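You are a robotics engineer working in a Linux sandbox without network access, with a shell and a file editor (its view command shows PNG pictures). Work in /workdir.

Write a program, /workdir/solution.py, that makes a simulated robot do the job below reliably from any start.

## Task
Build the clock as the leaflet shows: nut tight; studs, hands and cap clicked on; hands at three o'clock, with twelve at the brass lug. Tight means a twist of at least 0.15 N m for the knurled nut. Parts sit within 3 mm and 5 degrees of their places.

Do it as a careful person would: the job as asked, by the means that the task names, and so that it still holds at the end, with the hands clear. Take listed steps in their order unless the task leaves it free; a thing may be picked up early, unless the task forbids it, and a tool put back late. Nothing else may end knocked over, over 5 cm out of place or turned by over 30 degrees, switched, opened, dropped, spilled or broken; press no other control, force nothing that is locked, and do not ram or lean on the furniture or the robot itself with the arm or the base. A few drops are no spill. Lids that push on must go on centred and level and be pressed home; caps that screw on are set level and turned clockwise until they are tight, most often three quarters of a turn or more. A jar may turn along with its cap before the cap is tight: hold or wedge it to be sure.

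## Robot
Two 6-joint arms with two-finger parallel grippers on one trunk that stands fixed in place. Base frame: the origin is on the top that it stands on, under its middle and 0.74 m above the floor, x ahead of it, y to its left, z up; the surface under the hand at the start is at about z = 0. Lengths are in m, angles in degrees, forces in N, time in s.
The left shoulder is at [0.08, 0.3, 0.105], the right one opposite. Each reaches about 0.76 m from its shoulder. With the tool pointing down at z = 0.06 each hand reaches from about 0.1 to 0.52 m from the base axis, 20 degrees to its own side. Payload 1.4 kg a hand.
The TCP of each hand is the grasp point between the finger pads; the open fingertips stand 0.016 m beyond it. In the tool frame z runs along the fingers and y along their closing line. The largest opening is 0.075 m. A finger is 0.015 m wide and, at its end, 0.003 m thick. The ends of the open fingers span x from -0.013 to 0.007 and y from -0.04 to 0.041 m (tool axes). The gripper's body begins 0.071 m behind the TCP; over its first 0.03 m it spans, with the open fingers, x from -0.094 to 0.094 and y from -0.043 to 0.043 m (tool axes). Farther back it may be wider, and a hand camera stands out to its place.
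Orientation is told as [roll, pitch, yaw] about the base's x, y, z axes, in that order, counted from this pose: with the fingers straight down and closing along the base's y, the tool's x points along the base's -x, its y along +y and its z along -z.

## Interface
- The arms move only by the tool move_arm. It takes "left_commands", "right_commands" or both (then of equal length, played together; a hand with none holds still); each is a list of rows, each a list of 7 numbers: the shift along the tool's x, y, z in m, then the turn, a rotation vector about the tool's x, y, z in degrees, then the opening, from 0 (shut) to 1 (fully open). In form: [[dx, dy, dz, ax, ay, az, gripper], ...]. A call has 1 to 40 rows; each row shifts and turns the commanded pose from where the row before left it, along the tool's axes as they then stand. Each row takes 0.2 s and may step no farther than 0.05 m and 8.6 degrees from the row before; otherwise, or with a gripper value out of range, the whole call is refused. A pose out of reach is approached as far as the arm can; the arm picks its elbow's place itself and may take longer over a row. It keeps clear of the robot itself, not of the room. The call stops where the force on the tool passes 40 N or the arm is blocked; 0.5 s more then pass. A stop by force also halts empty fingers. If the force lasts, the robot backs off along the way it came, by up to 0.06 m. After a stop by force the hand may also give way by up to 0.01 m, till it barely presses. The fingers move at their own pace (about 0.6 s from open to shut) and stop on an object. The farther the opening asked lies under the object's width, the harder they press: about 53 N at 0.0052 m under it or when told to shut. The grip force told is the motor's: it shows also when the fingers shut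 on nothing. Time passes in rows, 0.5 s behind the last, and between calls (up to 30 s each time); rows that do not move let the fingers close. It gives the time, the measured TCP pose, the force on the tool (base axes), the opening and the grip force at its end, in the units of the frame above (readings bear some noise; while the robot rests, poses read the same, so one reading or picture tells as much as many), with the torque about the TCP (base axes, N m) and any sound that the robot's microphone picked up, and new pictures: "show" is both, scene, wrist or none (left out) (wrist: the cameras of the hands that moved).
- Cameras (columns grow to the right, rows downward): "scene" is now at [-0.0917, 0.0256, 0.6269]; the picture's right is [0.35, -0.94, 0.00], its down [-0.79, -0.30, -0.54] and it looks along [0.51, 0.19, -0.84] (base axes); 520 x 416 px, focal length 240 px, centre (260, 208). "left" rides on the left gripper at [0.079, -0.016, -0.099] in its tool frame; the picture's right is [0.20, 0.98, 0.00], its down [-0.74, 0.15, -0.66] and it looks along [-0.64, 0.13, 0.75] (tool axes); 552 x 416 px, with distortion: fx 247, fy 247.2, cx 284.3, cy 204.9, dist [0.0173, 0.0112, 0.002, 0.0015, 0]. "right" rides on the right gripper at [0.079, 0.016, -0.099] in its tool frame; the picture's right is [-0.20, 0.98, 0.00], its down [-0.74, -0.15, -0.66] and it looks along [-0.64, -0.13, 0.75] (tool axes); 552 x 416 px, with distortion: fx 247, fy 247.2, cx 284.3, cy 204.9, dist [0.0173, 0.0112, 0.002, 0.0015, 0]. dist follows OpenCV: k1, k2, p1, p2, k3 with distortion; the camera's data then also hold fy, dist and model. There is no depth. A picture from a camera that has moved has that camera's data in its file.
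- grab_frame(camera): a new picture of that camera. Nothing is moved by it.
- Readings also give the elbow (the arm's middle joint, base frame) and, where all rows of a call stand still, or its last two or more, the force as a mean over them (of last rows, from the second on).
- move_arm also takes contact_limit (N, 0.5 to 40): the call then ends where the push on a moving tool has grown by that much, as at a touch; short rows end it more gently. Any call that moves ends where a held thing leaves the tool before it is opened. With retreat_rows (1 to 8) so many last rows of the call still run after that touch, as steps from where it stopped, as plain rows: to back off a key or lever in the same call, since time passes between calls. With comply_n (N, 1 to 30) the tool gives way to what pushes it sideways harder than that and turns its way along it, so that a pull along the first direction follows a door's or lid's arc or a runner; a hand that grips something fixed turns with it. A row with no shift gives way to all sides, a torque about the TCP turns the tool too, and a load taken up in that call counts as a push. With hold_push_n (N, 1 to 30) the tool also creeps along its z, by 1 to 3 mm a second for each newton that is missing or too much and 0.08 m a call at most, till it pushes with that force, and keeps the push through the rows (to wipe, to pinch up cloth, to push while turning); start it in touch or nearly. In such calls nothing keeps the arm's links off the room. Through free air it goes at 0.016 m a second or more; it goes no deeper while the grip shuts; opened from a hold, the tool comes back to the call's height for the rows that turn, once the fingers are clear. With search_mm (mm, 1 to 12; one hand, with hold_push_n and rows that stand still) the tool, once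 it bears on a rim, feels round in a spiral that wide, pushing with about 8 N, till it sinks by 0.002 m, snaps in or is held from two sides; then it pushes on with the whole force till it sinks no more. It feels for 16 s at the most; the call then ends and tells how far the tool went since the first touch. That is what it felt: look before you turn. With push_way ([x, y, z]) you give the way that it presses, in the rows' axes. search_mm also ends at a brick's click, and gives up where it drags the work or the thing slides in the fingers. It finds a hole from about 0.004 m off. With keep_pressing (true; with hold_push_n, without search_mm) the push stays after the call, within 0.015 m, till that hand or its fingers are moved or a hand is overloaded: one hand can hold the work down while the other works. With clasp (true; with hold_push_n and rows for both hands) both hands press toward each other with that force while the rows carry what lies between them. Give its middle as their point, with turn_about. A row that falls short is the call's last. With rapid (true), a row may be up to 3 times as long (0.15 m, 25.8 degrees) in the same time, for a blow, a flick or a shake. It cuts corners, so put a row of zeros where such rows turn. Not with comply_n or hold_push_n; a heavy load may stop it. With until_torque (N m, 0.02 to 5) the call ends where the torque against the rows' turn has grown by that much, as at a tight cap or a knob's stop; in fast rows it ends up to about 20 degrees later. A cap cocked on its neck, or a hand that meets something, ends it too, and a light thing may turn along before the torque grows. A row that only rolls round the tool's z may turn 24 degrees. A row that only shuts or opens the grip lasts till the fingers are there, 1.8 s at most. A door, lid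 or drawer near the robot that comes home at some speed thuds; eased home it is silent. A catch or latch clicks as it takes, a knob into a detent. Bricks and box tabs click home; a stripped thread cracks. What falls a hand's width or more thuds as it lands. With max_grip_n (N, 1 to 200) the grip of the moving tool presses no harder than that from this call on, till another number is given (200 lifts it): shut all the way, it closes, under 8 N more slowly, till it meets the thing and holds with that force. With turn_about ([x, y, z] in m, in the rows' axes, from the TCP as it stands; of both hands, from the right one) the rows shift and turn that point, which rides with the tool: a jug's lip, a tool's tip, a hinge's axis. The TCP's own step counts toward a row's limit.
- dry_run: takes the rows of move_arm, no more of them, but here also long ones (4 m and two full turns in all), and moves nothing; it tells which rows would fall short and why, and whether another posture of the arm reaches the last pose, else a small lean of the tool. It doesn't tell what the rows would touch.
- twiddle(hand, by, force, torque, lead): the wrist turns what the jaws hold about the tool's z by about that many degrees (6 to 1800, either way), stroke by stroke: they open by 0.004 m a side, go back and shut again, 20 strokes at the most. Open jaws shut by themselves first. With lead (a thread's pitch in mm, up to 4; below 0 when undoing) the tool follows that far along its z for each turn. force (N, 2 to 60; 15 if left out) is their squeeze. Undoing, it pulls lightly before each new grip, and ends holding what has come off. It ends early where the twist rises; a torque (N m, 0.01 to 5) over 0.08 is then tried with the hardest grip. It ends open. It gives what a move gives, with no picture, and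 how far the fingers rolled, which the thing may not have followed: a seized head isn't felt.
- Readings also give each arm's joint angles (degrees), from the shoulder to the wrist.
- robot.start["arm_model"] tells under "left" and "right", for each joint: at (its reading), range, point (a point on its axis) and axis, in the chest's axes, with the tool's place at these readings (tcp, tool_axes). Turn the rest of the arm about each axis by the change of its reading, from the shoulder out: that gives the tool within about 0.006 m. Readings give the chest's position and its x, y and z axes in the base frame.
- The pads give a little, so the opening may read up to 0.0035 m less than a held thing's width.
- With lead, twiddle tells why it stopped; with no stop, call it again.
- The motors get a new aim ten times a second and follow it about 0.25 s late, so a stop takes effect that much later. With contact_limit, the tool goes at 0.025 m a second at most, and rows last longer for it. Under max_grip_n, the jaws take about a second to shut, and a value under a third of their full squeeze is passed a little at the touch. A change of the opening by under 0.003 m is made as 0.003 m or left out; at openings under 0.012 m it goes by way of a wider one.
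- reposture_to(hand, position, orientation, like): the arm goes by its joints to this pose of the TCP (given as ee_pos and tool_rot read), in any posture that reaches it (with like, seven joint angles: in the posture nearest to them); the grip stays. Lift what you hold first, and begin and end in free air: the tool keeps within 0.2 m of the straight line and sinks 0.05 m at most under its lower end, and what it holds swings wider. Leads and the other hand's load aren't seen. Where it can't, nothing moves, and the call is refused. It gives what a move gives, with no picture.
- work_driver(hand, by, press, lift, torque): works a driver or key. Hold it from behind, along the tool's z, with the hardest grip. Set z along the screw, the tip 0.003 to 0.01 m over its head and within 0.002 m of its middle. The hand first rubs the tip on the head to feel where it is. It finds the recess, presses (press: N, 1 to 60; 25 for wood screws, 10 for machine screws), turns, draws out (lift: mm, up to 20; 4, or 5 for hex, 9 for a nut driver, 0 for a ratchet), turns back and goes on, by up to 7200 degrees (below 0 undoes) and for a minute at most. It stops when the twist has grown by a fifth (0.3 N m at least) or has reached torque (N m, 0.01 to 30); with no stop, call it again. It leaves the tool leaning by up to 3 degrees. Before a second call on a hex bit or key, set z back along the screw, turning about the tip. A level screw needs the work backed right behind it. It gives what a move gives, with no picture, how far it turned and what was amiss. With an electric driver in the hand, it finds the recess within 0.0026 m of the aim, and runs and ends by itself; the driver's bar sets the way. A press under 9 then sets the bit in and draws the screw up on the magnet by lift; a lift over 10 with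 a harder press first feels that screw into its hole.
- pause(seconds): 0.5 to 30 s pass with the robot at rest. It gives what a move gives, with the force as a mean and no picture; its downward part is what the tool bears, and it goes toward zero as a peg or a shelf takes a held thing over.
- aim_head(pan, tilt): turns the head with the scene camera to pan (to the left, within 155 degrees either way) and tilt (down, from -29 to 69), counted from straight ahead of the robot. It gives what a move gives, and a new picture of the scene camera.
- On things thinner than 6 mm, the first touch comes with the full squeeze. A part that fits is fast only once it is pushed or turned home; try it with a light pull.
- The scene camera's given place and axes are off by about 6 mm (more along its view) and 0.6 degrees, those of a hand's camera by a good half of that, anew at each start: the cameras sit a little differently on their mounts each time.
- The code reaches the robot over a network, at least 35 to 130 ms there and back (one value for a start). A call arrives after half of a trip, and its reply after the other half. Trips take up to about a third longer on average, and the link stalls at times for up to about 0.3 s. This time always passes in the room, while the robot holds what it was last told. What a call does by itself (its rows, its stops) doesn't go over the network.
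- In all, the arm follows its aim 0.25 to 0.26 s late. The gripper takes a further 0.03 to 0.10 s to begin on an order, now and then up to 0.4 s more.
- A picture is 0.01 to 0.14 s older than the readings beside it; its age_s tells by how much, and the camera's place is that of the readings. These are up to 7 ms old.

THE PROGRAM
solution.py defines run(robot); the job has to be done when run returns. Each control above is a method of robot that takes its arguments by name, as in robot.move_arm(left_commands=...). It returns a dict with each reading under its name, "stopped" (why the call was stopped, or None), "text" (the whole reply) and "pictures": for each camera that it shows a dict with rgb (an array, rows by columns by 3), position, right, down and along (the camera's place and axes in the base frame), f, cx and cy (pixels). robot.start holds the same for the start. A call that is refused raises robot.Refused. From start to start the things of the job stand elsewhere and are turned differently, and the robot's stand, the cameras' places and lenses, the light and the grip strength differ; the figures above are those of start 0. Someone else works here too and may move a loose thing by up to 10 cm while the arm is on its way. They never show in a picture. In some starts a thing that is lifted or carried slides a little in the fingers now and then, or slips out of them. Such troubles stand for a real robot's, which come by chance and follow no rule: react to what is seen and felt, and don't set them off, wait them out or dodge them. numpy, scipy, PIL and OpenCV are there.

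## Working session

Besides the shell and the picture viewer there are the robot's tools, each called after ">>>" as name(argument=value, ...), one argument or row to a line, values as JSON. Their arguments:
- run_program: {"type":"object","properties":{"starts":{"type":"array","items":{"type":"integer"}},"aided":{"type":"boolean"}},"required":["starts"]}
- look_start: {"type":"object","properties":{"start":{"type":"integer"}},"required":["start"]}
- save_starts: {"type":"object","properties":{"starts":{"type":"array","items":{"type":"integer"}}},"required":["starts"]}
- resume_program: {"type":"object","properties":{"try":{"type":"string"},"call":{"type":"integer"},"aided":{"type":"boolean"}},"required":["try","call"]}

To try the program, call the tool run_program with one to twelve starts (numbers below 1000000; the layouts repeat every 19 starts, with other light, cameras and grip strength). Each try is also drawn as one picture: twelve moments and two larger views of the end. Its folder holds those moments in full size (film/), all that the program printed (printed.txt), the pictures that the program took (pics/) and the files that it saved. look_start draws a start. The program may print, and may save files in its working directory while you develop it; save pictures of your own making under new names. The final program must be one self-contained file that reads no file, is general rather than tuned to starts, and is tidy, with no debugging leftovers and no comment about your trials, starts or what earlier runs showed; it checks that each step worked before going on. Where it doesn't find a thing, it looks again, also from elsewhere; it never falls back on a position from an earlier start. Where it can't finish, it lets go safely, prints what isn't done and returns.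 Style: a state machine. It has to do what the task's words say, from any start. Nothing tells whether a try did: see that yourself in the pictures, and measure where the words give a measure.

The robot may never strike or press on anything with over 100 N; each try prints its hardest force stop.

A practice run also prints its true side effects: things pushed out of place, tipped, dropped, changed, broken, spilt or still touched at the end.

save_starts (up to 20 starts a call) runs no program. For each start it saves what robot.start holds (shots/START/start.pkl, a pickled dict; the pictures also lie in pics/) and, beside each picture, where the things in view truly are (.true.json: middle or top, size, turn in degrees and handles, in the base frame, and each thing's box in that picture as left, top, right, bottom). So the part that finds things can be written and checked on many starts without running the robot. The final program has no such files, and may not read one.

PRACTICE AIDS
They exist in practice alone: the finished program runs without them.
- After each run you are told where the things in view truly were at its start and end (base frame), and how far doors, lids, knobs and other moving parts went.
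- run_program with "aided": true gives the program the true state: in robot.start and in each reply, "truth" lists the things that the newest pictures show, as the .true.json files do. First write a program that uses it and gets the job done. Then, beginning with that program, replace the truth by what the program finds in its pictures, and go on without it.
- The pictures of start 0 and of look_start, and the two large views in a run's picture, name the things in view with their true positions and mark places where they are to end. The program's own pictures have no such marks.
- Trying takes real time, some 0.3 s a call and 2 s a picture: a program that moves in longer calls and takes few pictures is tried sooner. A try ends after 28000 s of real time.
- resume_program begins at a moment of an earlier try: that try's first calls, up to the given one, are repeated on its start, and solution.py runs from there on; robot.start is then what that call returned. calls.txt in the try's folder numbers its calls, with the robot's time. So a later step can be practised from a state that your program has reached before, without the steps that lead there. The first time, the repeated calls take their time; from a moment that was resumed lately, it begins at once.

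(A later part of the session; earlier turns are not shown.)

```bash
cd /workdir && ls -la . src dev && wc -l src/*.py dev/*.py && cat src/a_geom.py src/b_vision.py
```

```text
.:
total 84
drwxr-xr-x  8 agent agent  4096 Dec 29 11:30 .
drwxr-xr-x 22 root  root   4096 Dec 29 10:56 ..
drwxr-xr-x  2 agent agent  4096 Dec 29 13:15 dev
drwxr-xr-x  2 agent agent  4096 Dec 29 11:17 pics
drwxr-xr-x 27 agent agent  4096 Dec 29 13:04 runs
drwxr-xr-x 21 agent agent  4096 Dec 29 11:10 shots
-rw-r--r--  1 agent agent 49553 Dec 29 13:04 solution.py
drwxr-xr-x  2 agent agent  4096 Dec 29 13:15 src
drwxr-xr-x  3 agent agent  4096 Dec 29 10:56 start0

dev:
total 236
drwxr-xr-x 2 agent agent  4096 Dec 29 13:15 .
drwxr-xr-x 8 agent agent  4096 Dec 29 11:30 ..
-rw-r--r-- 1 agent agent  5283 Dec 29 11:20 base.py
-rw-r--r-- 1 agent agent 24931 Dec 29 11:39 board.pkl
-rwxr-xr-x 1 agent agent   195 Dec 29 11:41 build.sh
-rw-r--r-- 1 agent agent 40732 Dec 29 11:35 case.pkl
-rw-r--r-- 1 agent agent  6611 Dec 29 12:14 core.py
-rw-r--r-- 1 agent agent   228 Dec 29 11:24 layouts.py
-rw-r--r-- 1 agent agent  1092 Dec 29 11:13 mont.py
-rw-r--r-- 1 agent agent  4304 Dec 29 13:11 rec.py
-rw-r--r-- 1 agent agent   538 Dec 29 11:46 show.py
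-rw-r--r-- 1 agent agent  1341 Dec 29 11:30 t1.py
-rw-r--r-- 1 agent agent   401 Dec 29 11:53 t10.py
-rw-r--r-- 1 agent agent  2599 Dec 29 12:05 t11.py
-rw-r--r-- 1 agent agent   745 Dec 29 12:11 t12.py
-rw-r--r-- 1 agent agent   738 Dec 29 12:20 t13.py
-rw-r--r-- 1 agent agent   869 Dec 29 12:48 t14.py
-rw-r--r-- 1 agent agent   935 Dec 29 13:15 t15.py
-rw-r--r-- 1 agent agent  1813 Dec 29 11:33 t2.py
-rw-r--r-- 1 agent agent  1338 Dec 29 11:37 t3.py
-rw-r--r-- 1 agent agent   486 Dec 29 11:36 t4.py
-rw-r--r-- 1 agent agent  1678 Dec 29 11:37 t5.py
-rw-r--r-- 1 agent agent  2103 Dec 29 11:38 t6.py
-rw-r--r-- 1 agent agent  2576 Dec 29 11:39 t7.py
-rw-r--r-- 1 agent agent   917 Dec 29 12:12 t8.py
-rw-r--r-- 1 agent agent  1487 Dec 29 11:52 t9.py
-rw-r--r-- 1 agent agent  3289 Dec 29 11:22 vis0.py
-rw-r--r-- 1 agent agent  1691 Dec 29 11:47 x1.py
-rw-r--r-- 1 agent agent  1445 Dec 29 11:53 x2.py
-rw-r--r-- 1 agent agent  1160 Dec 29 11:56 x3.py
-rw-r--r-- 1 agent agent   990 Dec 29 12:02 x4.py
-rw-r--r-- 1 agent agent  8303 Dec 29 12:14 x5.py
-rw-r--r-- 1 agent agent  6445 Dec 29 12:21 x6.py
-rw-r--r-- 1 agent agent  5255 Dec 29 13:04 x6lib.py
-rw-r--r-- 1 agent agent  1478 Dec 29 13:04 x7.py
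-rw-r--r-- 1 agent agent  5964 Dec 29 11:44 xcommon.py

src:
total 60
drwxr-xr-x 2 agent agent  4096 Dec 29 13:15 .
drwxr-xr-x 8 agent agent  4096 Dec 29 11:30 ..
-rw-r--r-- 1 agent agent  1974 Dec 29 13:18 a_geom.py
-rw-r--r-- 1 agent agent 10788 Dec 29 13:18 b_vision.py
-rw-r--r-- 1 agent agent  7089 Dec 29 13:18 c_models.py
-rw-r--r-- 1 agent agent  2446 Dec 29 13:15 c_survey.py
-rw-r--r-- 1 agent agent 14677 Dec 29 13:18 d_arm.py
-rw-r--r-- 1 agent agent  7774 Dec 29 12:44 e_rig.py
    90 src/a_geom.py
   214 src/b_vision.py
   140 src/c_models.py
    41 src/c_survey.py
   306 src/d_arm.py
   155 src/e_rig.py
    97 dev/base.py
   102 dev/core.py
     7 dev/layouts.py
    18 dev/mont.py
    73 dev/rec.py
     5 dev/show.py
    25 dev/t1.py
     8 dev/t10.py
    44 dev/t11.py
    15 dev/t12.py
     9 dev/t13.py
    14 dev/t14.py
    16 dev/t15.py
    28 dev/t2.py
    25 dev/t3.py
     7 dev/t4.py
    32 dev/t5.py
    30 dev/t6.py
    43 dev/t7.py
    15 dev/t8.py
    22 dev/t9.py
    61 dev/vis0.py
    25 dev/x1.py
    25 dev/x2.py
    15 dev/x3.py
    16 dev/x4.py
   105 dev/x5.py
    79 dev/x6.py
    64 dev/x6lib.py
    18 dev/x7.py
    92 dev/xcommon.py
  2081 total
from collections import namedtuple
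from enum import Enum, auto
from itertools import product

import cv2
import numpy as np
from scipy.spatial.transform import Rotation

MM = 0.001
DEG = np.pi / 180
UP = np.array([0, 0, 1.0])
TOOL_DOWN = np.diag([-1.0, 1.0, -1.0])


# ---------------------------------------------------------------- geometry

def rotation(vector):
    return cv2.Rodrigues(np.asarray(vector, float))[0]


def rotation_vector(matrix):
    return Rotation.from_matrix(matrix[:3, :3]).as_rotvec()


def frame(place=(0, 0, 0), axes=np.eye(3)):
    pose = np.eye(4)
    pose[:3, :3], pose[:3, 3] = axes, place
    return pose


def shift(x=0.0, y=0.0, z=0.0):
    return frame((x, y, z))


def turn(x=0.0, y=0.0, z=0.0):
    return frame(axes=rotation((x, y, z)))


def at(x, y, z=0.0, yaw=0.0):
    """A level pose, given in mm and degrees."""
    return shift(x * MM, y * MM, z * MM) @ turn(z=yaw * DEG)


def inverse(pose):
    return frame(-pose[:3, :3].T @ pose[:3, 3], pose[:3, :3].T)


def carry(pose, points):
    return np.asarray(points, float) @ pose[:3, :3].T + pose[:3, 3]


def nudge(pose, step):
    """The pose shifted by step[:3] and turned by step[3:], both in its own axes."""
    return pose @ frame(step[:3], rotation(step[3:]))


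def difference(start, end):
    """The step that nudges start to end."""
    between = inverse(start) @ end
    return np.r_[between[:3, 3], rotation_vector(between)]


def heading(pose):
    return np.arctan2(pose[1, 0], pose[0, 0])


def tilt(pose):
    return float(np.arccos(np.clip(pose[2, 2], -1, 1)))


def levelled(pose):
    return frame(pose[:3, 3]) @ turn(z=heading(pose))


def level(yaw):
    return np.array([np.cos(yaw), np.sin(yaw), 0.0])


def wrap(angle, period=2 * np.pi):
    return (angle + period / 2) % period - period / 2


def norm(vector):
    return float(np.linalg.norm(vector))


def square_up(columns):
    u, _, vt = np.linalg.svd(np.array(columns, float).T)
    return u @ vt


# ---------------------------------------------------------------- pictures

class Picture:
    """One camera picture, colour-balanced on the green table top, with its lens and pose."""

    def __init__(self, data):
        self.pose = frame(data['position'], square_up([data['right'], data['down'], data['along']]))
        self.focal = np.array([data['f'], data.get('fy', data['f'])], float)
        self.middle = np.array([data['cx'], data['cy']]) - 0.5
        self.lens = np.array(data.get('dist', [0] * 5), float)
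        raw = np.asarray(data['rgb'], np.float32)
        self.height, self.width = raw.shape[:2]
        self.rgb = cv2.GaussianBlur(raw * self._balance(raw), (0, 0), 0.6)
        self.cover = []
        self._slopes = None

    @staticmethod
    def _balance(raw):
        pixels = cv2.blur(raw, (5, 5))[::4, ::4].reshape(-1, 3) + 1
        tint = np.log(pixels[:, [0, 2]] / pixels[:, [1]])
        green = (pixels[:, 1] > 45) & (tint.sum(1) < -0.25) & (tint.max(1) < 0.02) & (tint.min(1) > -0.55)
        if green.sum() < 200:
            return np.ones(3, np.float32)
        return (PAINT['table'] / np.median(pixels[green] / pixels[green][:, [1]], 0)
                / np.percentile(pixels[green, 1], 70)).astype(np.float32)

    def project(self, points):
        local = (np.asarray(points, float) - self.pose[:3, 3]) @ self.pose[:3, :3]
        x, y = np.moveaxis(local[..., :2] / np.maximum(local[..., 2:], 0.005), -1, 0)
        k1, k2, p1, p2, k3 = self.lens
        r2 = np.minimum(x * x + y * y, 4)
        gain = 1 + r2 * (k1 + r2 * (k2 + r2 * k3))
        return np.stack([x * gain + 2 * p1 * x * y + p2 * (r2 + 2 * x * x),
                         y * gain + 2 * p2 * x * y + p1 * (r2 + 2 * y * y)], -1) * self.focal + self.middle

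    def on_plane(self, pixels, z):
        """Where the rays through these pixels meet the level plane at height z."""
        flat = (np.asarray(pixels, float).reshape(-1, 1, 2) - self.middle) / self.focal
        flat = cv2.undistortPoints(flat, np.eye(3), self.lens).reshape(-1, 2)
        rays = np.c_[flat, np.ones(len(flat))] @ self.pose[:3, :3].T
        return self.pose[:3, 3] + rays * ((z - self.pose[2, 3]) / np.minimum(rays[:, 2:], -1e-3))

    def inside(self, pixels, border=3):
        return ((pixels >= border) & (pixels < [self.width - border, self.height - border])).all(-1)

    def sample(self, pixels, image=None):
        grid = pixels.astype(np.float32)
        return cv2.remap(self.rgb if image is None else image, grid[..., 0], grid[..., 1],
                         cv2.INTER_LINEAR, borderMode=cv2.BORDER_REPLICATE)

    def slopes(self):
        """Colour gradients along columns and rows, relative to the local brightness."""
        if self._slopes is None:
            soft = cv2.GaussianBlur(self.rgb, (0, 0), 1.2)
            level = soft.mean(2, keepdims=True) + 8
            self._slopes = np.dstack([np.gradient(soft, axis=1), np.gradient(soft, axis=0)]) / level
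        return self._slopes


# ---------------------------------------------------------------- fitting models to pictures

Solid = namedtuple('Solid', 'corners paint traced', defaults=(True,))
Edges = namedtuple('Edges', 'points pixels normals probes paints')
Fit = namedtuple('Fit', 'pose quality count weight')


def fill(mask, outline, value):
    cv2.fillPoly(mask, [np.round(np.clip(outline, -3000, 3000) * 16).astype(np.int32)], value, shift=4)


def silhouette(picture, points, flat=False):
    """The outline of a convex solid or of a flat polygon, as indices and as pixels."""
    pixels = picture.project(points)
    if flat:
        order = np.arange(len(pixels))[::1 if cv2.contourArea(pixels.astype(np.float32), True) > 0 else -1]
    else:
        order = cv2.convexHull(pixels.astype(np.float32), returnPoints=False)[:, 0]
    return order, pixels[order]


def cover_mask(picture):
    """Pixels that the gripper hides, or may hide."""
    mask = np.zeros((picture.height, picture.width), np.uint8)
    for points in picture.cover:
        fill(mask, silhouette(picture, points)[1], 1)
    return cv2.dilate(mask, np.ones((5, 5), np.uint8)) > 0


def colour_probe(inner, outer):
    """Weights on R, G, B that give about 1 for the step between two paints, whatever the light."""
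    lighter = np.clip(np.log(inner.sum() / outer.sum()), -1, 1)
    probe = inner / norm(inner) - outer / norm(outer) + 0.12 * lighter
    return probe * ((inner + outer).mean() / 2 + 8) / (probe @ (inner - outer))


def visible_edges(picture, solids, pose, ground='table', spacing=2.0):
    """Points on the outlines of convex solids, painted in their order, with the colour step at each."""
    labels = np.zeros((picture.height, picture.width), np.uint8)
    outlines = []
    for number, solid in enumerate(solids, 1):
        order, outline = silhouette(picture, carry(pose, solid.corners), np.ptp(solid.corners[:, 2]) == 0)
        fill(labels, outline, number)
        outlines.append((solid.corners[order], outline))
    if picture.cover:
        labels[cover_mask(picture)] = 255
    paints = [ground] + [solid.paint for solid in solids]
    found = []
    for number, (solid, (corners, outline)) in enumerate(zip(solids, outlines), 1):
        if not solid.traced:
            continue
        sides = np.roll(outline, -1, 0) - outline
        lengths = np.hypot(*sides.T) + 1e-9
        ends = np.cumsum(lengths)
        along = np.arange(spacing / 2, min(ends[-1], 3000), spacing)
        side = np.searchsorted(ends, along)
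        share = (1 - (ends[side] - along) / lengths[side])[:, None]
        points = corners[side] * (1 - share) + np.roll(corners, -1, 0)[side] * share
        normals = sides[side, ::-1] * [1, -1] / lengths[side, None]
        pixels = picture.project(carry(pose, points))
        shown = picture.inside(pixels, 4)
        points, pixels, normals = points[shown], pixels[shown], normals[shown]
        inner, outer = (labels[tuple(np.round(pixels + reach * normals).astype(int).T[::-1])] for reach in (-1, 2))
        for behind in np.unique(outer[(inner == number) & (outer < number)]):
            other = paints[behind]
            if other is not None and other != solid.paint:
                pick = (inner == number) & (outer == behind)
                probe = colour_probe(PAINT[solid.paint], PAINT[other])
                found.append((points[pick], pixels[pick], normals[pick], np.tile(probe, (pick.sum(), 1)),
                              np.full(pick.sum(), number - 1)))
    if not found:
        return None
    return Edges(*map(np.concatenate, zip(*found)))


def edge_offsets(picture, edges, pixels, window):
    """How far along its normal each edge lies from where it is expected, and how plain it is."""
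    steps = np.arange(-2 * window - 2, 2 * window + 2.1, 0.5)
    colours = picture.sample(pixels[:, None] + steps[:, None] * edges.normals[:, None])
    profile = np.einsum('nsc,nc->ns', colours, edges.probes)
    level = colours.mean(2)
    step = profile[:, :-4] - profile[:, 4:]
    before, here, after = step[:, :-2], step[:, 1:-1], step[:, 2:]
    strength = here / ((level[:, 1:-5] + level[:, 5:-1]) / 2 + 8)
    where = steps[3:-3] + 0.25 * (before - after) / np.minimum(before + after - 2 * here, -1e-6)
    plain = np.where((here >= before) & (here > after), np.clip(strength / 0.4, 0, 1), 0)
    best = np.argmax(plain ** 2 * np.exp(-0.5 * np.minimum((where / window) ** 2, 50)), 1)
    rows = np.arange(len(best))
    return np.clip(where[rows, best], -50, 50), plain[rows, best]


def slide(picture, edges, reach):
    """The shift in the picture, within reach pixels, that best lays the edges on it, and its score."""
    slopes = np.pad(picture.slopes(), ((reach, reach), (reach, reach), (0, 0)))
    total = np.zeros((2 * reach + 1, 2 * reach + 1), np.float32)
    chosen = np.arange(0, len(edges.pixels), 1 + len(edges.pixels) // 250)
    for i in chosen:
        column, row = np.round(edges.pixels[i]).astype(int)
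        weights = -np.outer(edges.normals[i], edges.probes[i]).ravel().astype(np.float32)
        total += np.clip(slopes[row:row + 2 * reach + 1, column:column + 2 * reach + 1] @ weights / 0.14, 0, 1)
    row, column = np.unravel_index(total.argmax(), total.shape)
    return np.array([column - reach, row - reach], float), total.max() / len(chosen)


def fit_model(picture, solids, guess, spread, reach=0, ground='table'):
    """The pose of a model, near a guess that may be off by spread (three shifts, three turns)."""
    spread = np.asarray(spread, float)
    step = np.zeros(6)

    def linearise(edges):
        pixels = picture.project(carry(nudge(guess, step * spread), edges.points))
        moved = [picture.project(carry(nudge(guess, (step + 0.01 * unit) * spread), edges.points))
                 for unit in np.eye(6)]
        return pixels, np.stack(moved, -1) / 0.01 - pixels[..., None] / 0.01

    if reach:
        edges = visible_edges(picture, solids, guess, ground)
        if edges is None:
            return Fit(guess, 0.0, 0, np.zeros((6, 6)))
        offset, _ = slide(picture, edges, reach)
        motion = linearise(edges)[1].mean(0)
        step = motion.T @ np.linalg.solve(motion @ motion.T + 0.25 * np.eye(2), offset)
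    for window in (4, 3, 2, 1.5, 1, 1):
        edges = visible_edges(picture, solids, nudge(guess, step * spread), ground)
        if edges is None:
            return Fit(guess, 0.0, 0, np.zeros((6, 6)))
        pixels, motion = linearise(edges)
        offsets, plain = edge_offsets(picture, edges, pixels, window)
        rates = np.einsum('nk,nkj->nj', edges.normals, motion)
        change = np.zeros(6)
        for _ in range(5):
            misfit = offsets - rates @ change
            weights = plain ** 2 / (1 + (misfit / (0.6 * window)) ** 2) ** 2
            weight = rates.T * weights @ rates
            change = np.linalg.solve(weight + np.eye(6), rates.T @ (weights * offsets) - step)
        step = step + change
    quality = float(np.mean(np.minimum(1.5 * plain, 1) * (np.abs(misfit) < 1.2)))
    return Fit(nudge(guess, step * spread), quality, len(plain), weight / np.outer(spread, spread))



def recognise(picture, solids, guesses, spread, reach, ground='table'):
    """The best fit from the three most promising of many guesses."""
    def promise(guess):
        edges = visible_edges(picture, solids, guess, ground)
        return 0 if edges is None else slide(picture, edges, reach)[1] * min(1, len(edges.pixels) / 20)

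    guesses = sorted(guesses, key=promise, reverse=True)[:3]
    return max((fit_model(picture, solids, guess, spread, reach, ground) for guess in guesses),
               key=lambda fit: fit.quality)


def turnings(pose, step, span=180):
    return [pose @ turn(z=angle * DEG) for angle in np.arange(-span, span, step)]
```

```bash
cd /workdir && cat src/c_models.py src/c_survey.py
```

```text
# ---------------------------------------------------------------- what the things look like (sizes in mm)

PAINT = {name: np.array(rgb, float) for name, rgb in dict(
    table=(118, 135, 103), wood=(132, 109, 69), wall=(104, 93, 60), floor=(100, 80, 50), dark=(44, 33, 22),
    grey=(120, 122, 109), brass=(112, 85, 24), black=(42, 43, 38), blue=(28, 54, 76), hole=(30, 33, 27),
    board=(83, 65, 43), edge=(60, 56, 38), white=(155, 159, 142), steel=(85, 89, 78), red=(145, 43, 35),
    yellow=(165, 138, 40), orange=(134, 91, 46), mirror=(60, 62, 56)).items()}

FLOOR, GUIDE_TOP, RIM, FACE_TOP, PIN_TOP = 10, 19, 26, 34, 41
COLLAR_TOP, SLEEVE_TOP, SHAFT_TOP = 45, 52, 63
PINS = [(64, 0), (0, -64), (-64, 0), (0, 64)]
FINGERTIP = 15


def sheet(outline, z):
    return np.c_[outline, np.full(len(outline), z)] * MM


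def prism(outline, low, high):
    return np.vstack([sheet(outline, low), sheet(outline, high)])


def ring(radius, x=0.0, y=0.0):
    angles = np.linspace(0, 2 * np.pi, 96 if radius > 20 else 32, endpoint=False)
    return np.c_[x + radius * np.cos(angles), y + radius * np.sin(angles)]


def oblong(x0, x1, y0, y1):
    return np.array([(x0, y0), (x1, y0), (x1, y1), (x0, y1)], float)


def cylinder(radius, low, high, x=0.0, y=0.0):
    return prism(ring(radius, x, y), low, high)


def domed(radius, low, shoulder, top_radius, top, x=0.0, y=0.0):
    return np.vstack([cylinder(radius, low, shoulder, x, y), sheet(ring(top_radius, x, y), top)])


def block(x0, x1, y0, y1, low, high):
    return prism(oblong(x0, x1, y0, y1), low, high)


def placed(solids, pose):
    return [solid._replace(corners=carry(pose, solid.corners)) for solid in solids]


def untraced(solids):
    return [solid._replace(traced=False) for solid in solids]


def clock_hand(paint, length, shoulder, half_width):
    outline = np.array([(0, -half_width), (shoulder, -half_width), (length, 0), (shoulder, half_width),
                        (0, half_width)])
    return [Solid(prism(outline, 2, 4.7), paint), Solid(cylinder(8, 0, 6), paint)]


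CLAMPS = ([Solid(sheet(oblong(70, 112, -13, 13), 2.5), 'brass')]
          + [Solid(sheet(oblong(84, 116, 12.8 * side, 28.8 * side), 7.5), 'grey') for side in (-1, 1)]
          + [Solid(carry(turn(z=angle * DEG), sheet(oblong(73, 89, -16, 16), 7.5)), 'grey')
             for angle in (60, 180, 300)])
TUB = [Solid(cylinder(72, 0, RIM), 'wall', False), Solid(sheet(ring(60), RIM), 'floor', False)]
GUIDES = [Solid(block(x0 * along - 4, 36.2 * along - 4, y0 * across, 32.2 * across, FLOOR + 0.6, GUIDE_TOP), 'dark')
          for along in (-1, 1) for across in (-1, 1) for x0, y0 in ((32.6, 15.2), (20.8, 28.6))]
RIM_BAND = [Solid(sheet(np.vstack([ring(72), [(72, 0), (56.7, 0)], ring(56.7)[::-1]]), RIM), 'wood')]
CASE_PINS = [Solid(domed(2.8, RIM, PIN_TOP - 0.5, 1.8, PIN_TOP + 0.5, x, y), 'brass') for x, y in PINS]
CASE = CLAMPS + TUB + GUIDES + RIM_BAND + CASE_PINS
BOARD = [Solid(block(-90, 90, -81.5, 81.5, 0, 7), 'edge', False),
         Solid(sheet(oblong(-90, 90, -81.5, 81.5), 7), 'board')]
MOVEMENT_BOX = [Solid(block(-35.45, 27.4, -27.5, 27.5, 0.4, 16), 'black'),
                Solid(sheet(np.array([(25.7, 0), (15.2, 7.3), (15.2, -7.3)]), 16), 'white'),
                Solid(sheet(oblong(-33.6, -19.2, -12.3, 24.8), 16), 'grey'),
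                Solid(sheet(oblong(-33.6, -19.2, -24.8, -12.3), 16), 'orange')]
SPINDLE = [Solid(cylinder(4.75, 16, 34.8), 'brass'), Solid(cylinder(3.25, 34.8, 41.6), 'white'),
           Solid(cylinder(2, 41.6, 52.9), 'steel')]
MOVEMENT = MOVEMENT_BOX + SPINDLE
FACE = ([Solid(cylinder(85, 0, 8), 'blue')] + [Solid(sheet(ring(3.6, x, y), 8), 'hole') for x, y in PINS]
        + [Solid(sheet(ring(20), 8), 'white', False), Solid(sheet(ring(5.3), 8), 'hole')])
WASHER = [Solid(cylinder(14, 0, 3), 'mirror')]
NUT = [Solid(cylinder(11.3, 0, 6), 'brass')]
STUD = [Solid(domed(6.8, 0, 8.8, 5.5, 10), 'brass')]
HOUR_HAND = clock_hand('yellow', 42, 30, 6)
MINUTE_HAND = clock_hand('red', 68, 55.5, 4.5)
CAP = [Solid(domed(6.2, 0, 6.7, 5.1, 8.3), 'white')]

Part = namedtuple('Part', 'model width hold stock seat ledges sink')
"""width: between the fingers; hold: of the fingertips above its bottom; stock: its place on the peg board;
seat: its place in the case; ledges: heights above the seat where it can catch on its way down;
sink: how far it slips past the last ledge before it needs a push or a turn."""
PARTS = {
    'movement': Part(MOVEMENT, 56, 5, None, at(0, 0, FLOOR), (9,), 7),
    'face': Part(FACE, 8, 2, None, at(0, 0, RIM), (), 0),
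    'washer': Part(WASHER, 28, 0, at(-60, 58.8, 16), at(0, 0, FACE_TOP), (29, 18, 11), 6),
    'nut': Part(NUT, 23, 1.5, at(0, 58.8, 16), at(0, 0, 37), (26, 15, 8), 2),
    **{'stud at %d' % hour: Part(STUD, 14, 3.5, at(x, -61.4, 16), at(*pin, FACE_TOP), (7,), 4)
       for hour, x, pin in zip((12, 3, 6, 9), (-66, -22, 22, 66), PINS)},
    'hour hand': Part(HOUR_HAND, 16, 1.5, at(-70, 18.4, 16), at(0, 0, COLLAR_TOP, -90), (18, 7), 4),
    'minute hand': Part(MINUTE_HAND, 16, 2, at(60, -21.4, 16, 180), at(0, 0, SLEEVE_TOP), (11,), 6),
    'cap': Part(CAP, 12, 2.5, at(60, 58.8, 16), at(0, 0, 58), (5,), 3)}
POINTED = ('movement', 'hour hand', 'minute hand')


def clock(fitted):
    """The case with these parts on it."""
    def seated(name):
        return placed(PARTS[name].model, PARTS[name].seat) if name in fitted else []

    def spindle(index, low):
        piece = placed(SPINDLE, PARTS['movement'].seat)[index]
        return [piece._replace(corners=np.maximum(piece.corners, (-1, -1, low * MM)))]

    if 'face' not in fitted:
        return CLAMPS + TUB + GUIDES + RIM_BAND + seated('movement') + CASE_PINS
    solids = seated('face')
    for name, (x, y) in zip(list(PARTS)[4:8], PINS):
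        solids += seated(name) or [Solid(domed(2.8, FACE_TOP, PIN_TOP - 0.5, 1.8, PIN_TOP + 0.5, x, y), 'brass')]
    solids += seated('washer') + (seated('nut') or spindle(0, 37 if 'washer' in fitted else FACE_TOP))
    solids += seated('hour hand') or spindle(1, COLLAR_TOP)
    return solids + seated('minute hand') + (seated('cap') or spindle(2, 58 if 'minute hand' in fitted else 0))


def fingertips(opening):
    """The ends of both fingers, in the tool frame."""
    corners = [(6.5, 0, 13.5), (5, 0, 15), (-5.4, 0, 15), (6.5, 2.4, 13.5), (5, 2.4, 15), (-5.4, 2.4, 15),
               (6.5, 0, -10), (-26.8, 0, -10), (5.9, 7, -10), (-26.8, 9, -10)]
    return [Solid(np.array([(x, side * (opening / 2 / MM + 0.2 + y), z) for x, y, z in corners]) * MM, 'black')
            for side in (-1, 1)]


def gripper_shape(opening, tips=True):
    """Convex pieces of the gripper, in the tool frame."""
    pieces = [block(-90, 20, -65, 65, -100, -58)]
    sections = [(-10, -28, 9), (-30, -46, 16), (-60, -60, 27)]
    for side in (-1, 1):
        for pair in zip(sections, sections[1:]):
            pieces.append(np.array([(x, side * (opening / 2 / MM + y), z) for z, far, thick in pair
                                    for x in (7, far) for y in (0, thick)]) * MM)
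    return pieces + [solid.corners for solid in fingertips(opening) if tips]


# ---------------------------------------------------------------- finding things roughly, by colour and outline

def colour_mask(picture, kind):
    """Where the picture shows one kind of surface."""
    rgb = picture.rgb + 2
    red, blue, light = np.log(rgb[..., 0] / rgb[..., 1]), np.log(rgb[..., 2] / rgb[..., 1]), rgb.mean(2)
    masks = {'brown': (red > 0.06) & (blue < -0.25) & (light > 30),
             'blue': (blue - red > 0.25) & (red < -0.2),
             'black': (light < 62) & (abs(red) < 0.2) & (abs(blue + 0.1) < 0.25),
             'pale': (light > 85) & (red > -0.075) & (blue > -0.22)}
    return masks[kind] & ~cover_mask(picture)


def find_outline(picture, kind, outline, height, headings=(0,), area=(0.1, 0.62, -0.42, 0.48), count=3):
    """Poses at which an outline (mm) lying at this height is filled and its surroundings are not, the best first."""
    cell = 3 * MM
    reach = int(np.abs(outline).max() * 1.42 * MM / cell) + 8
    xs, ys = (np.arange(low - reach * cell, high + reach * cell, cell) for low, high in (area[:2], area[2:]))
    pixels = picture.project(np.stack(np.meshgrid(xs, ys, [height * MM], indexing='ij'), -1)[:, :, 0])
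    plan = picture.sample(pixels, colour_mask(picture, kind).astype(np.float32)) * picture.inside(pixels)
    scores = []
    for yaw in headings:
        inner = np.zeros((2 * reach + 1, 2 * reach + 1), np.uint8)
        fill(inner, (outline @ rotation((0, 0, yaw))[:2, :2].T * MM / cell)[:, ::-1] + reach, 1)
        outer = cv2.dilate(inner, cv2.getStructuringElement(cv2.MORPH_ELLIPSE, (13, 13))) - inner
        scores.append(cv2.filter2D(plan, -1, inner / inner.sum() - outer / outer.sum())[reach:-reach, reach:-reach])
    best, found = np.max(scores, 0), []
    for _ in range(count):
        i, j = np.unravel_index(best.argmax(), best.shape)
        yaw = headings[np.argmax([score[i, j] for score in scores])]
        found.append((float(best[i, j]), shift(xs[i + reach], ys[j + reach]) @ turn(z=yaw)))
        cv2.circle(best, (int(j), int(i)), reach // 2, -1, -1)
    return found


OUTLINES = {'case': ('brown', ring(73), 20, [0]),
            'board': ('brown', oblong(-90, 90, -81.5, 81.5), 7, np.arange(-180, 0, 3) * DEG),
            'face': ('blue', ring(85), 36, [0]),
            'movement': ('black', oblong(-33, 33, -30, 30), 10, np.arange(0, 90, 15) * DEG),
            'leaflet': ('pale', oblong(0, 30, -215, 215), 0, np.arange(-30, 31, 2) * DEG)}
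```

```bash
cd /workdir && cat src/d_arm.py
```

```text
# ---------------------------------------------------------------- the arms and their calibration

POSE_UNITS = np.array([MM, MM, MM, DEG, DEG, DEG])
FULL_OPENING = 0.075


class Setback(Exception):
    """A step has not worked out; the message tells what was seen or felt."""


def upright(tip, yaw, lean=0.0):
    """The tool pose with the fingertips at tip, the camera looking along yaw, the fingers leaning that way."""
    return frame(tip) @ turn(z=yaw) @ turn(y=-lean) @ frame(axes=TOOL_DOWN) @ shift(z=-FINGERTIP * MM)


def sideways(tip, yaw, dip, side):
    """The tool pose with one finger above the other, pointing along yaw and down by dip."""
    return upright(tip, yaw, np.pi / 2 - dip) @ turn(z=side * np.pi / 2)


def tip_of(tool):
    return carry(tool, (0, 0, FINGERTIP * MM))


class Arm:
    """One arm. Poses are true poses: `errors` holds what is known of how its readings are off
    (six joint offsets, a shift of the whole arm, and the shift and turn of its camera's mount)."""

    ERROR_SPREAD = np.r_[np.array([0.6, 0.7, 0.7, 3, 3, 3]) * DEG, [4 * MM] * 6, [0.4 * DEG] * 3]
    STIFFNESS = np.array([80, 80, 80, 10, 10, 10])
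    WRIST = np.array([-44, 0, -166]) * MM
    HULL = np.array([(-12, 0, -25, 24), (-25, 0, -55, 34), (-30, 0, -85, 40), (-60, 0, -85, 40), (-44, 0, -130, 38),
                     (-44, 0, -170, 45), (30, 0, -110, 25), (80, 0, -105, 30)]) * MM

    def __init__(self, robot, side):
        self.robot, self.side, self.reply = robot, side, robot.start
        model, chest = robot.start['arm_model'][side], np.array(robot.start['chest position'])
        self.real = [i for i, axis in enumerate(model['axis']) if norm(axis) > 0.5]
        self.first = np.radians(model['at'])[self.real]
        self.limits = np.radians(model['range'])[self.real]
        self.pivots = np.array(model['point'])[self.real] + chest
        self.axes = np.array([np.array(model['axis'][i]) / norm(model['axis'][i]) for i in self.real])
        self.first_tool = frame(np.array(model['tcp']) + chest, square_up(model['tool_axes']))
        self.mount = inverse(self.read_tool()) @ Picture(robot.start['pictures'][side]).pose
        self.errors = np.zeros(15)
        self.aim = self.read_tool()
        self.trim = np.zeros(6)
        self.grip = 1.0
        self.load = (0.0, np.zeros(3))
        self.heard = ''
        self.joints = self.first
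        self._note(robot.start)

    # -- kinematics

    def _links(self, joints):
        axes, place = np.eye(3), np.zeros(3)
        pivots, directions = np.empty((6, 3)), np.empty((6, 3))
        for i in range(6):
            pivots[i], directions[i] = axes @ self.pivots[i] + place, axes @ self.axes[i]
            axes = axes @ rotation(self.axes[i] * (joints[i] - self.first[i]))
            place = pivots[i] - axes @ self.pivots[i]
        return frame(place, axes) @ self.first_tool, pivots, directions

    def chain(self, joints):
        """The tool pose at these joint angles, and the Jacobian."""
        tool, pivots, directions = self._links(joints)
        return tool, np.vstack([np.cross(directions, tool[:3, 3] - pivots).T, directions.T])

    def hull(self, joints):
        """Balls (x, y, z, radius) that fill the hand, then the forearm, then the upper arm."""
        tool, pivots, _ = self._links(joints)
        links = np.vstack([np.linspace(pivots[3], pivots[2], 6), np.linspace(pivots[2], pivots[1], 6)])
        return np.vstack([np.c_[carry(tool, self.HULL[:, :3]), self.HULL[:, 3]], np.c_[links, [0.045] * 12]])

    def unchain(self, tool, joints):
        """Joint angles near the given ones that give this tool pose, or None."""
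        for _ in range(25):
            now, jacobian = self.chain(joints)
            miss = np.r_[tool[:3, 3] - now[:3, 3], rotation_vector(tool @ now.T)]
            if np.abs(miss).max() < 2e-5:
                return joints
            step = jacobian.T @ np.linalg.solve(jacobian @ jacobian.T + 1e-6 * np.eye(6), miss)
            joints = joints + step * min(1, 0.4 / np.abs(step).max())
        return None

    def _offsets(self, joints, errors):
        """Joint offsets, with the wrist's sag under the gripper's weight, and the arm's shift."""
        tool, jacobian = self.chain(joints)
        lever = -(jacobian[2] + np.cross(jacobian[3:].T, tool[:3, :3] @ (-0.044, 0, -0.1))[:, 2])
        sag = np.array([0, 0, 0, 0.1, 0.05, 0]) * lever
        drift = self.chain(self.first + errors[:6])[0][:3, 3] - self.first_tool[:3, 3]
        return errors[:6] + sag, errors[6:9] - drift

    def tool_at(self, joints, errors=None):
        offsets, moved = self._offsets(joints, self.errors if errors is None else errors)
        return frame(moved) @ self.chain(joints + offsets)[0]

    def camera_at(self, joints, errors):
        return self.tool_at(joints, errors) @ nudge(np.eye(4), errors[9:]) @ self.mount

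    def solve(self, tool, seed=None):
        """The joint readings at which the tool truly has this pose, or None."""
        joints = self.joints if seed is None else seed
        for _ in range(2):
            offsets, moved = self._offsets(joints, self.errors)
            joints = self.unchain(frame(-moved) @ tool, joints + offsets)
            if joints is None:
                return None
            joints = joints - offsets
        return joints

    def margin(self, joints):
        """How far the joints are from their nearest limit."""
        if joints is None:
            return -np.pi
        return float(np.minimum(joints - self.limits[:, 0], self.limits[:, 1] - joints).min())

    def bearing(self, point):
        return float(np.arctan2(point[1] - self.pivots[0, 1], point[0] - self.pivots[0, 0]))

    def posture(self, tool):
        """The joint readings for a pose, with the elbow up."""
        bearing = self.bearing(carry(tool, self.WRIST))
        local = rotation((0, 0, -bearing)) @ tool[:3, :3]
        pitch, swerve = np.arctan2(local[0, 2], local[2, 2]) % (2 * np.pi), np.arcsin(np.clip(local[1, 2], -1, 1))
        roll = heading(rotation((swerve, 0, 0)) @ rotation((0, -pitch, 0)) @ local)
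        seed = np.array([bearing, 0.5, 1.6, pitch - 2.1, np.pi / 2 - swerve, roll])
        if abs(roll) > self.limits[5, 1] + 5 * DEG:
            return None
        return self.solve(tool, seed)

    # -- readings

    def read_tool(self):
        angles = Rotation.from_euler('xyz', self.reply[self.side + '_tool_rot'], degrees=True)
        return frame(self.reply[self.side + '_ee_pos'], angles.as_matrix() @ TOOL_DOWN)

    def _note(self, reply):
        self.reply = reply
        self.heard += str(reply.get('heard') or '')
        rough = np.radians(reply[self.side + '_joint angles'])[self.real]
        exact = self.unchain(self.read_tool(), rough)
        self.joints = rough if exact is None else exact

    @property
    def tool(self):
        return self.tool_at(self.joints)

    @property
    def opening(self):
        return self.reply[self.side + '_opening']

    def look(self):
        reply = self.robot.grab_frame(camera=self.side)
        picture = Picture(reply['pictures'][self.side])
        picture.joints, picture.pose = self.joints, self.camera_at(self.joints, self.errors)
        picture.cover = [carry(self.tool, piece) for piece in gripper_shape(self.opening)]
        return picture

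    # -- moving

    def _send(self, aims, rest=1, **options):
        """Send the arm through these poses of its readings. False where a torque asked for has ended it."""
        rows, last = [], self.aim
        for aim in aims:
            step = difference(last, aim)
            pieces = int(max(norm(step[:3]) / 0.045, norm(step[3:]) / (8.4 * DEG))) + 1
            rows += [nudge(last, step * piece / pieces) for piece in range(1, pieces + 1)]
            last = aim
        rows += [last] * rest
        for first in range(0, len(rows), 40):
            commands = []
            for row in rows[first:first + 40]:
                step = difference(self.aim, row)
                commands.append([*map(float, step[:3]), *map(float, np.degrees(step[3:])), self.grip])
                self.aim = row
            self._note(self.robot.move_arm(**{self.side + '_commands': commands}, **options))
            stopped = self.reply['stopped'] or ('out of reach' if 'out of reach' in self.reply['text'] else None)
            if stopped:
                self.aim = self.read_tool()
                if 'torque grew' in stopped:
                    return False
                raise Setback('the %s hand did not get there (%s)' % (self.side, stopped))
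        return True

    def _aim_for(self, joints, push=0.0):
        """What to command so that the soft joints come to these readings, bearing the load and pressing down."""
        tool, jacobian = self.chain(joints)
        wrench = sum(force * np.r_[UP, np.cross(tool[:3, :3] @ point, UP)]
                     for force, point in (self.load, (-push, (0, 0, FINGERTIP * MM))))
        return self.chain(joints + self.trim + jacobian.T @ wrench / self.STIFFNESS)[0]

    def glide(self, *tools, pace=0.02, push=0.0, **options):
        """Go straight from pose to pose, pace at most in a row; with push, pressing down by that force."""
        joints, aims = self.joints, [self.aim]
        for tool in tools:
            joints = self.solve(tool, joints)
            if self.margin(joints) < 0:
                raise Setback('the %s hand cannot reach the place' % self.side)
            start, step = aims[-1], difference(aims[-1], self._aim_for(joints, push))
            count = int(max(norm(step[:3]) / pace, norm(step[3:]) / (8.3 * DEG))) + 1
            aims += [nudge(start, step * i / count) for i in range(1, count + 1)]
        return self._send(aims[1:], **options)

    def swing(self, joints, **options):
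        """Go to a posture by way of the joints, and no lower than the straight line."""
        start, ends = self.joints, (self.chain(self.joints)[0], self.chain(joints)[0])
        count = int(max(norm(difference(*ends)[:3]) / 0.022, np.abs(joints - start).max() / (5.5 * DEG))) + 2
        aims, self.trim = [], np.zeros(6)
        for share in np.arange(1, count + 1) / count:
            share = share - 0.6 * np.sin(2 * np.pi * share) / (2 * np.pi)
            between = start + (joints - start) * share
            tool = self.chain(between)[0]
            raised = self.unchain(shift(z=max(0, ends[0][2, 3] * (1 - share) + ends[1][2, 3] * share - tool[2, 3]))
                                  @ tool, between)
            aims.append(self._aim_for(raised if self.margin(raised) > 2 * DEG else between))
        self._send(aims, **options)

    def correct(self, tool, gain=0.5):
        """Allow from now on for how far the joints' friction has left the tool from this pose."""
        self.trim = np.clip(self.trim + gain * (self.solve(tool) - self.joints), -1.5 * DEG, 1.5 * DEG)

    def settle(self, tool, within=0.6 * MM):
        """Go to a pose close by, again and again until the fingertips are there."""
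        for _ in range(6):
            self.glide(tool, pace=0.01, rest=0)
            miss = tip_of(self.tool) - tip_of(tool)
            log('   settle', (miss / MM).round(1))
            if max(norm(miss[:2]), 0.7 * abs(miss[2])) < within:
                return True
            self.correct(tool)
        return False

    def lower(self, tool, heights=(10, 4), within=0.6 * MM):
        """Come down to a pose in steps (mm above it), correcting on the way."""
        for height in heights:
            stop = shift(z=height * MM) @ tool
            self.glide(stop, pace=0.01, rest=0)
            self.correct(stop)
        return self.settle(tool, within)

    def set_grip(self, width, wait=True):
        self.grip = float(np.clip(width / FULL_OPENING, 0, 1))
        if wait:
            self._send([], rest=3)

    def holds(self, width):
        return self.grip == 0 and -3.6 * MM < self.opening - width < 1.2 * MM


class Calibration:
    """A Kalman filter over both arms' errors and the places of the things that stand still."""

    def __init__(self, arms):
        self.arms = {arm.side: (arm, slice(15 * i, 15 * i + 15)) for i, arm in enumerate(arms)}
        self.state = np.zeros(30)
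        self.doubt = np.diag(np.tile(Arm.ERROR_SPREAD, 2) ** 2)
        self.marks = {}

    def add_mark(self, name, pose):
        """Start, or start again, to follow a thing that lies flat on the table."""
        if name not in self.marks:
            self.marks[name] = slice(len(self.state), len(self.state) + 3)
            self.state, self.doubt = np.pad(self.state, (0, 3)), np.pad(self.doubt, (0, 3))
        at = self.marks[name]
        self.state[at] = *pose[:2, 3], heading(pose)
        self.doubt[at], self.doubt[:, at] = 0, 0
        self.doubt[at, at] = np.diag([15 * MM, 15 * MM, 4 * DEG]) ** 2

    def loosen(self, name):
        """Allow for a thing having been nudged."""
        self.doubt[self.marks[name], self.marks[name]] += np.diag([2 * MM, 2 * MM, 1.5 * DEG]) ** 2

    def mark(self, name, state=None):
        x, y, yaw = (self.state if state is None else state)[self.marks[name]]
        return shift(x, y) @ turn(z=yaw)

    def _update(self, misfit, noise):
        state = self.state
        for _ in range(2):
            now = misfit(state)
            rates = np.array([misfit(state + 1e-5 * unit) - now for unit in np.eye(len(state))]).T / 1e-5
            spread = rates @ self.doubt @ rates.T + noise
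            gain = self.doubt @ rates.T @ np.linalg.inv(spread)
            surprise = now + rates @ (self.state - state)
            state = self.state - gain @ surprise
        if surprise @ np.linalg.solve(spread, surprise) > 60:
            return False
        self.state, self.doubt = state, self.doubt - gain @ spread @ gain.T
        for arm, at in self.arms.values():
            arm.errors = self.state[at].copy()
        return True

    def saw_mark(self, arm, name, picture, fit):
        at, seen = self.arms[arm.side][1], inverse(picture.pose) @ fit.pose
        noise = np.linalg.inv(fit.weight + np.eye(6)) + np.diag(([0.5, 0.5, 0.3, 0.15, 0.15, 0.2] * POSE_UNITS) ** 2)
        return self._update(lambda state: difference(self.mark(name, state),
                                                     arm.camera_at(picture.joints, state[at]) @ seen), noise)

    def saw_fingers(self, arm, picture, fit):
        at, seen = self.arms[arm.side][1], inverse(picture.pose) @ fit.pose
        noise = 2 * np.linalg.inv(fit.weight[:3, :3] + np.eye(3)) + np.eye(3) * (0.15 * MM) ** 2
        return self._update(lambda state: (nudge(np.eye(4), state[at][9:]) @ arm.mount @ seen)[:3, 3], noise)
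```

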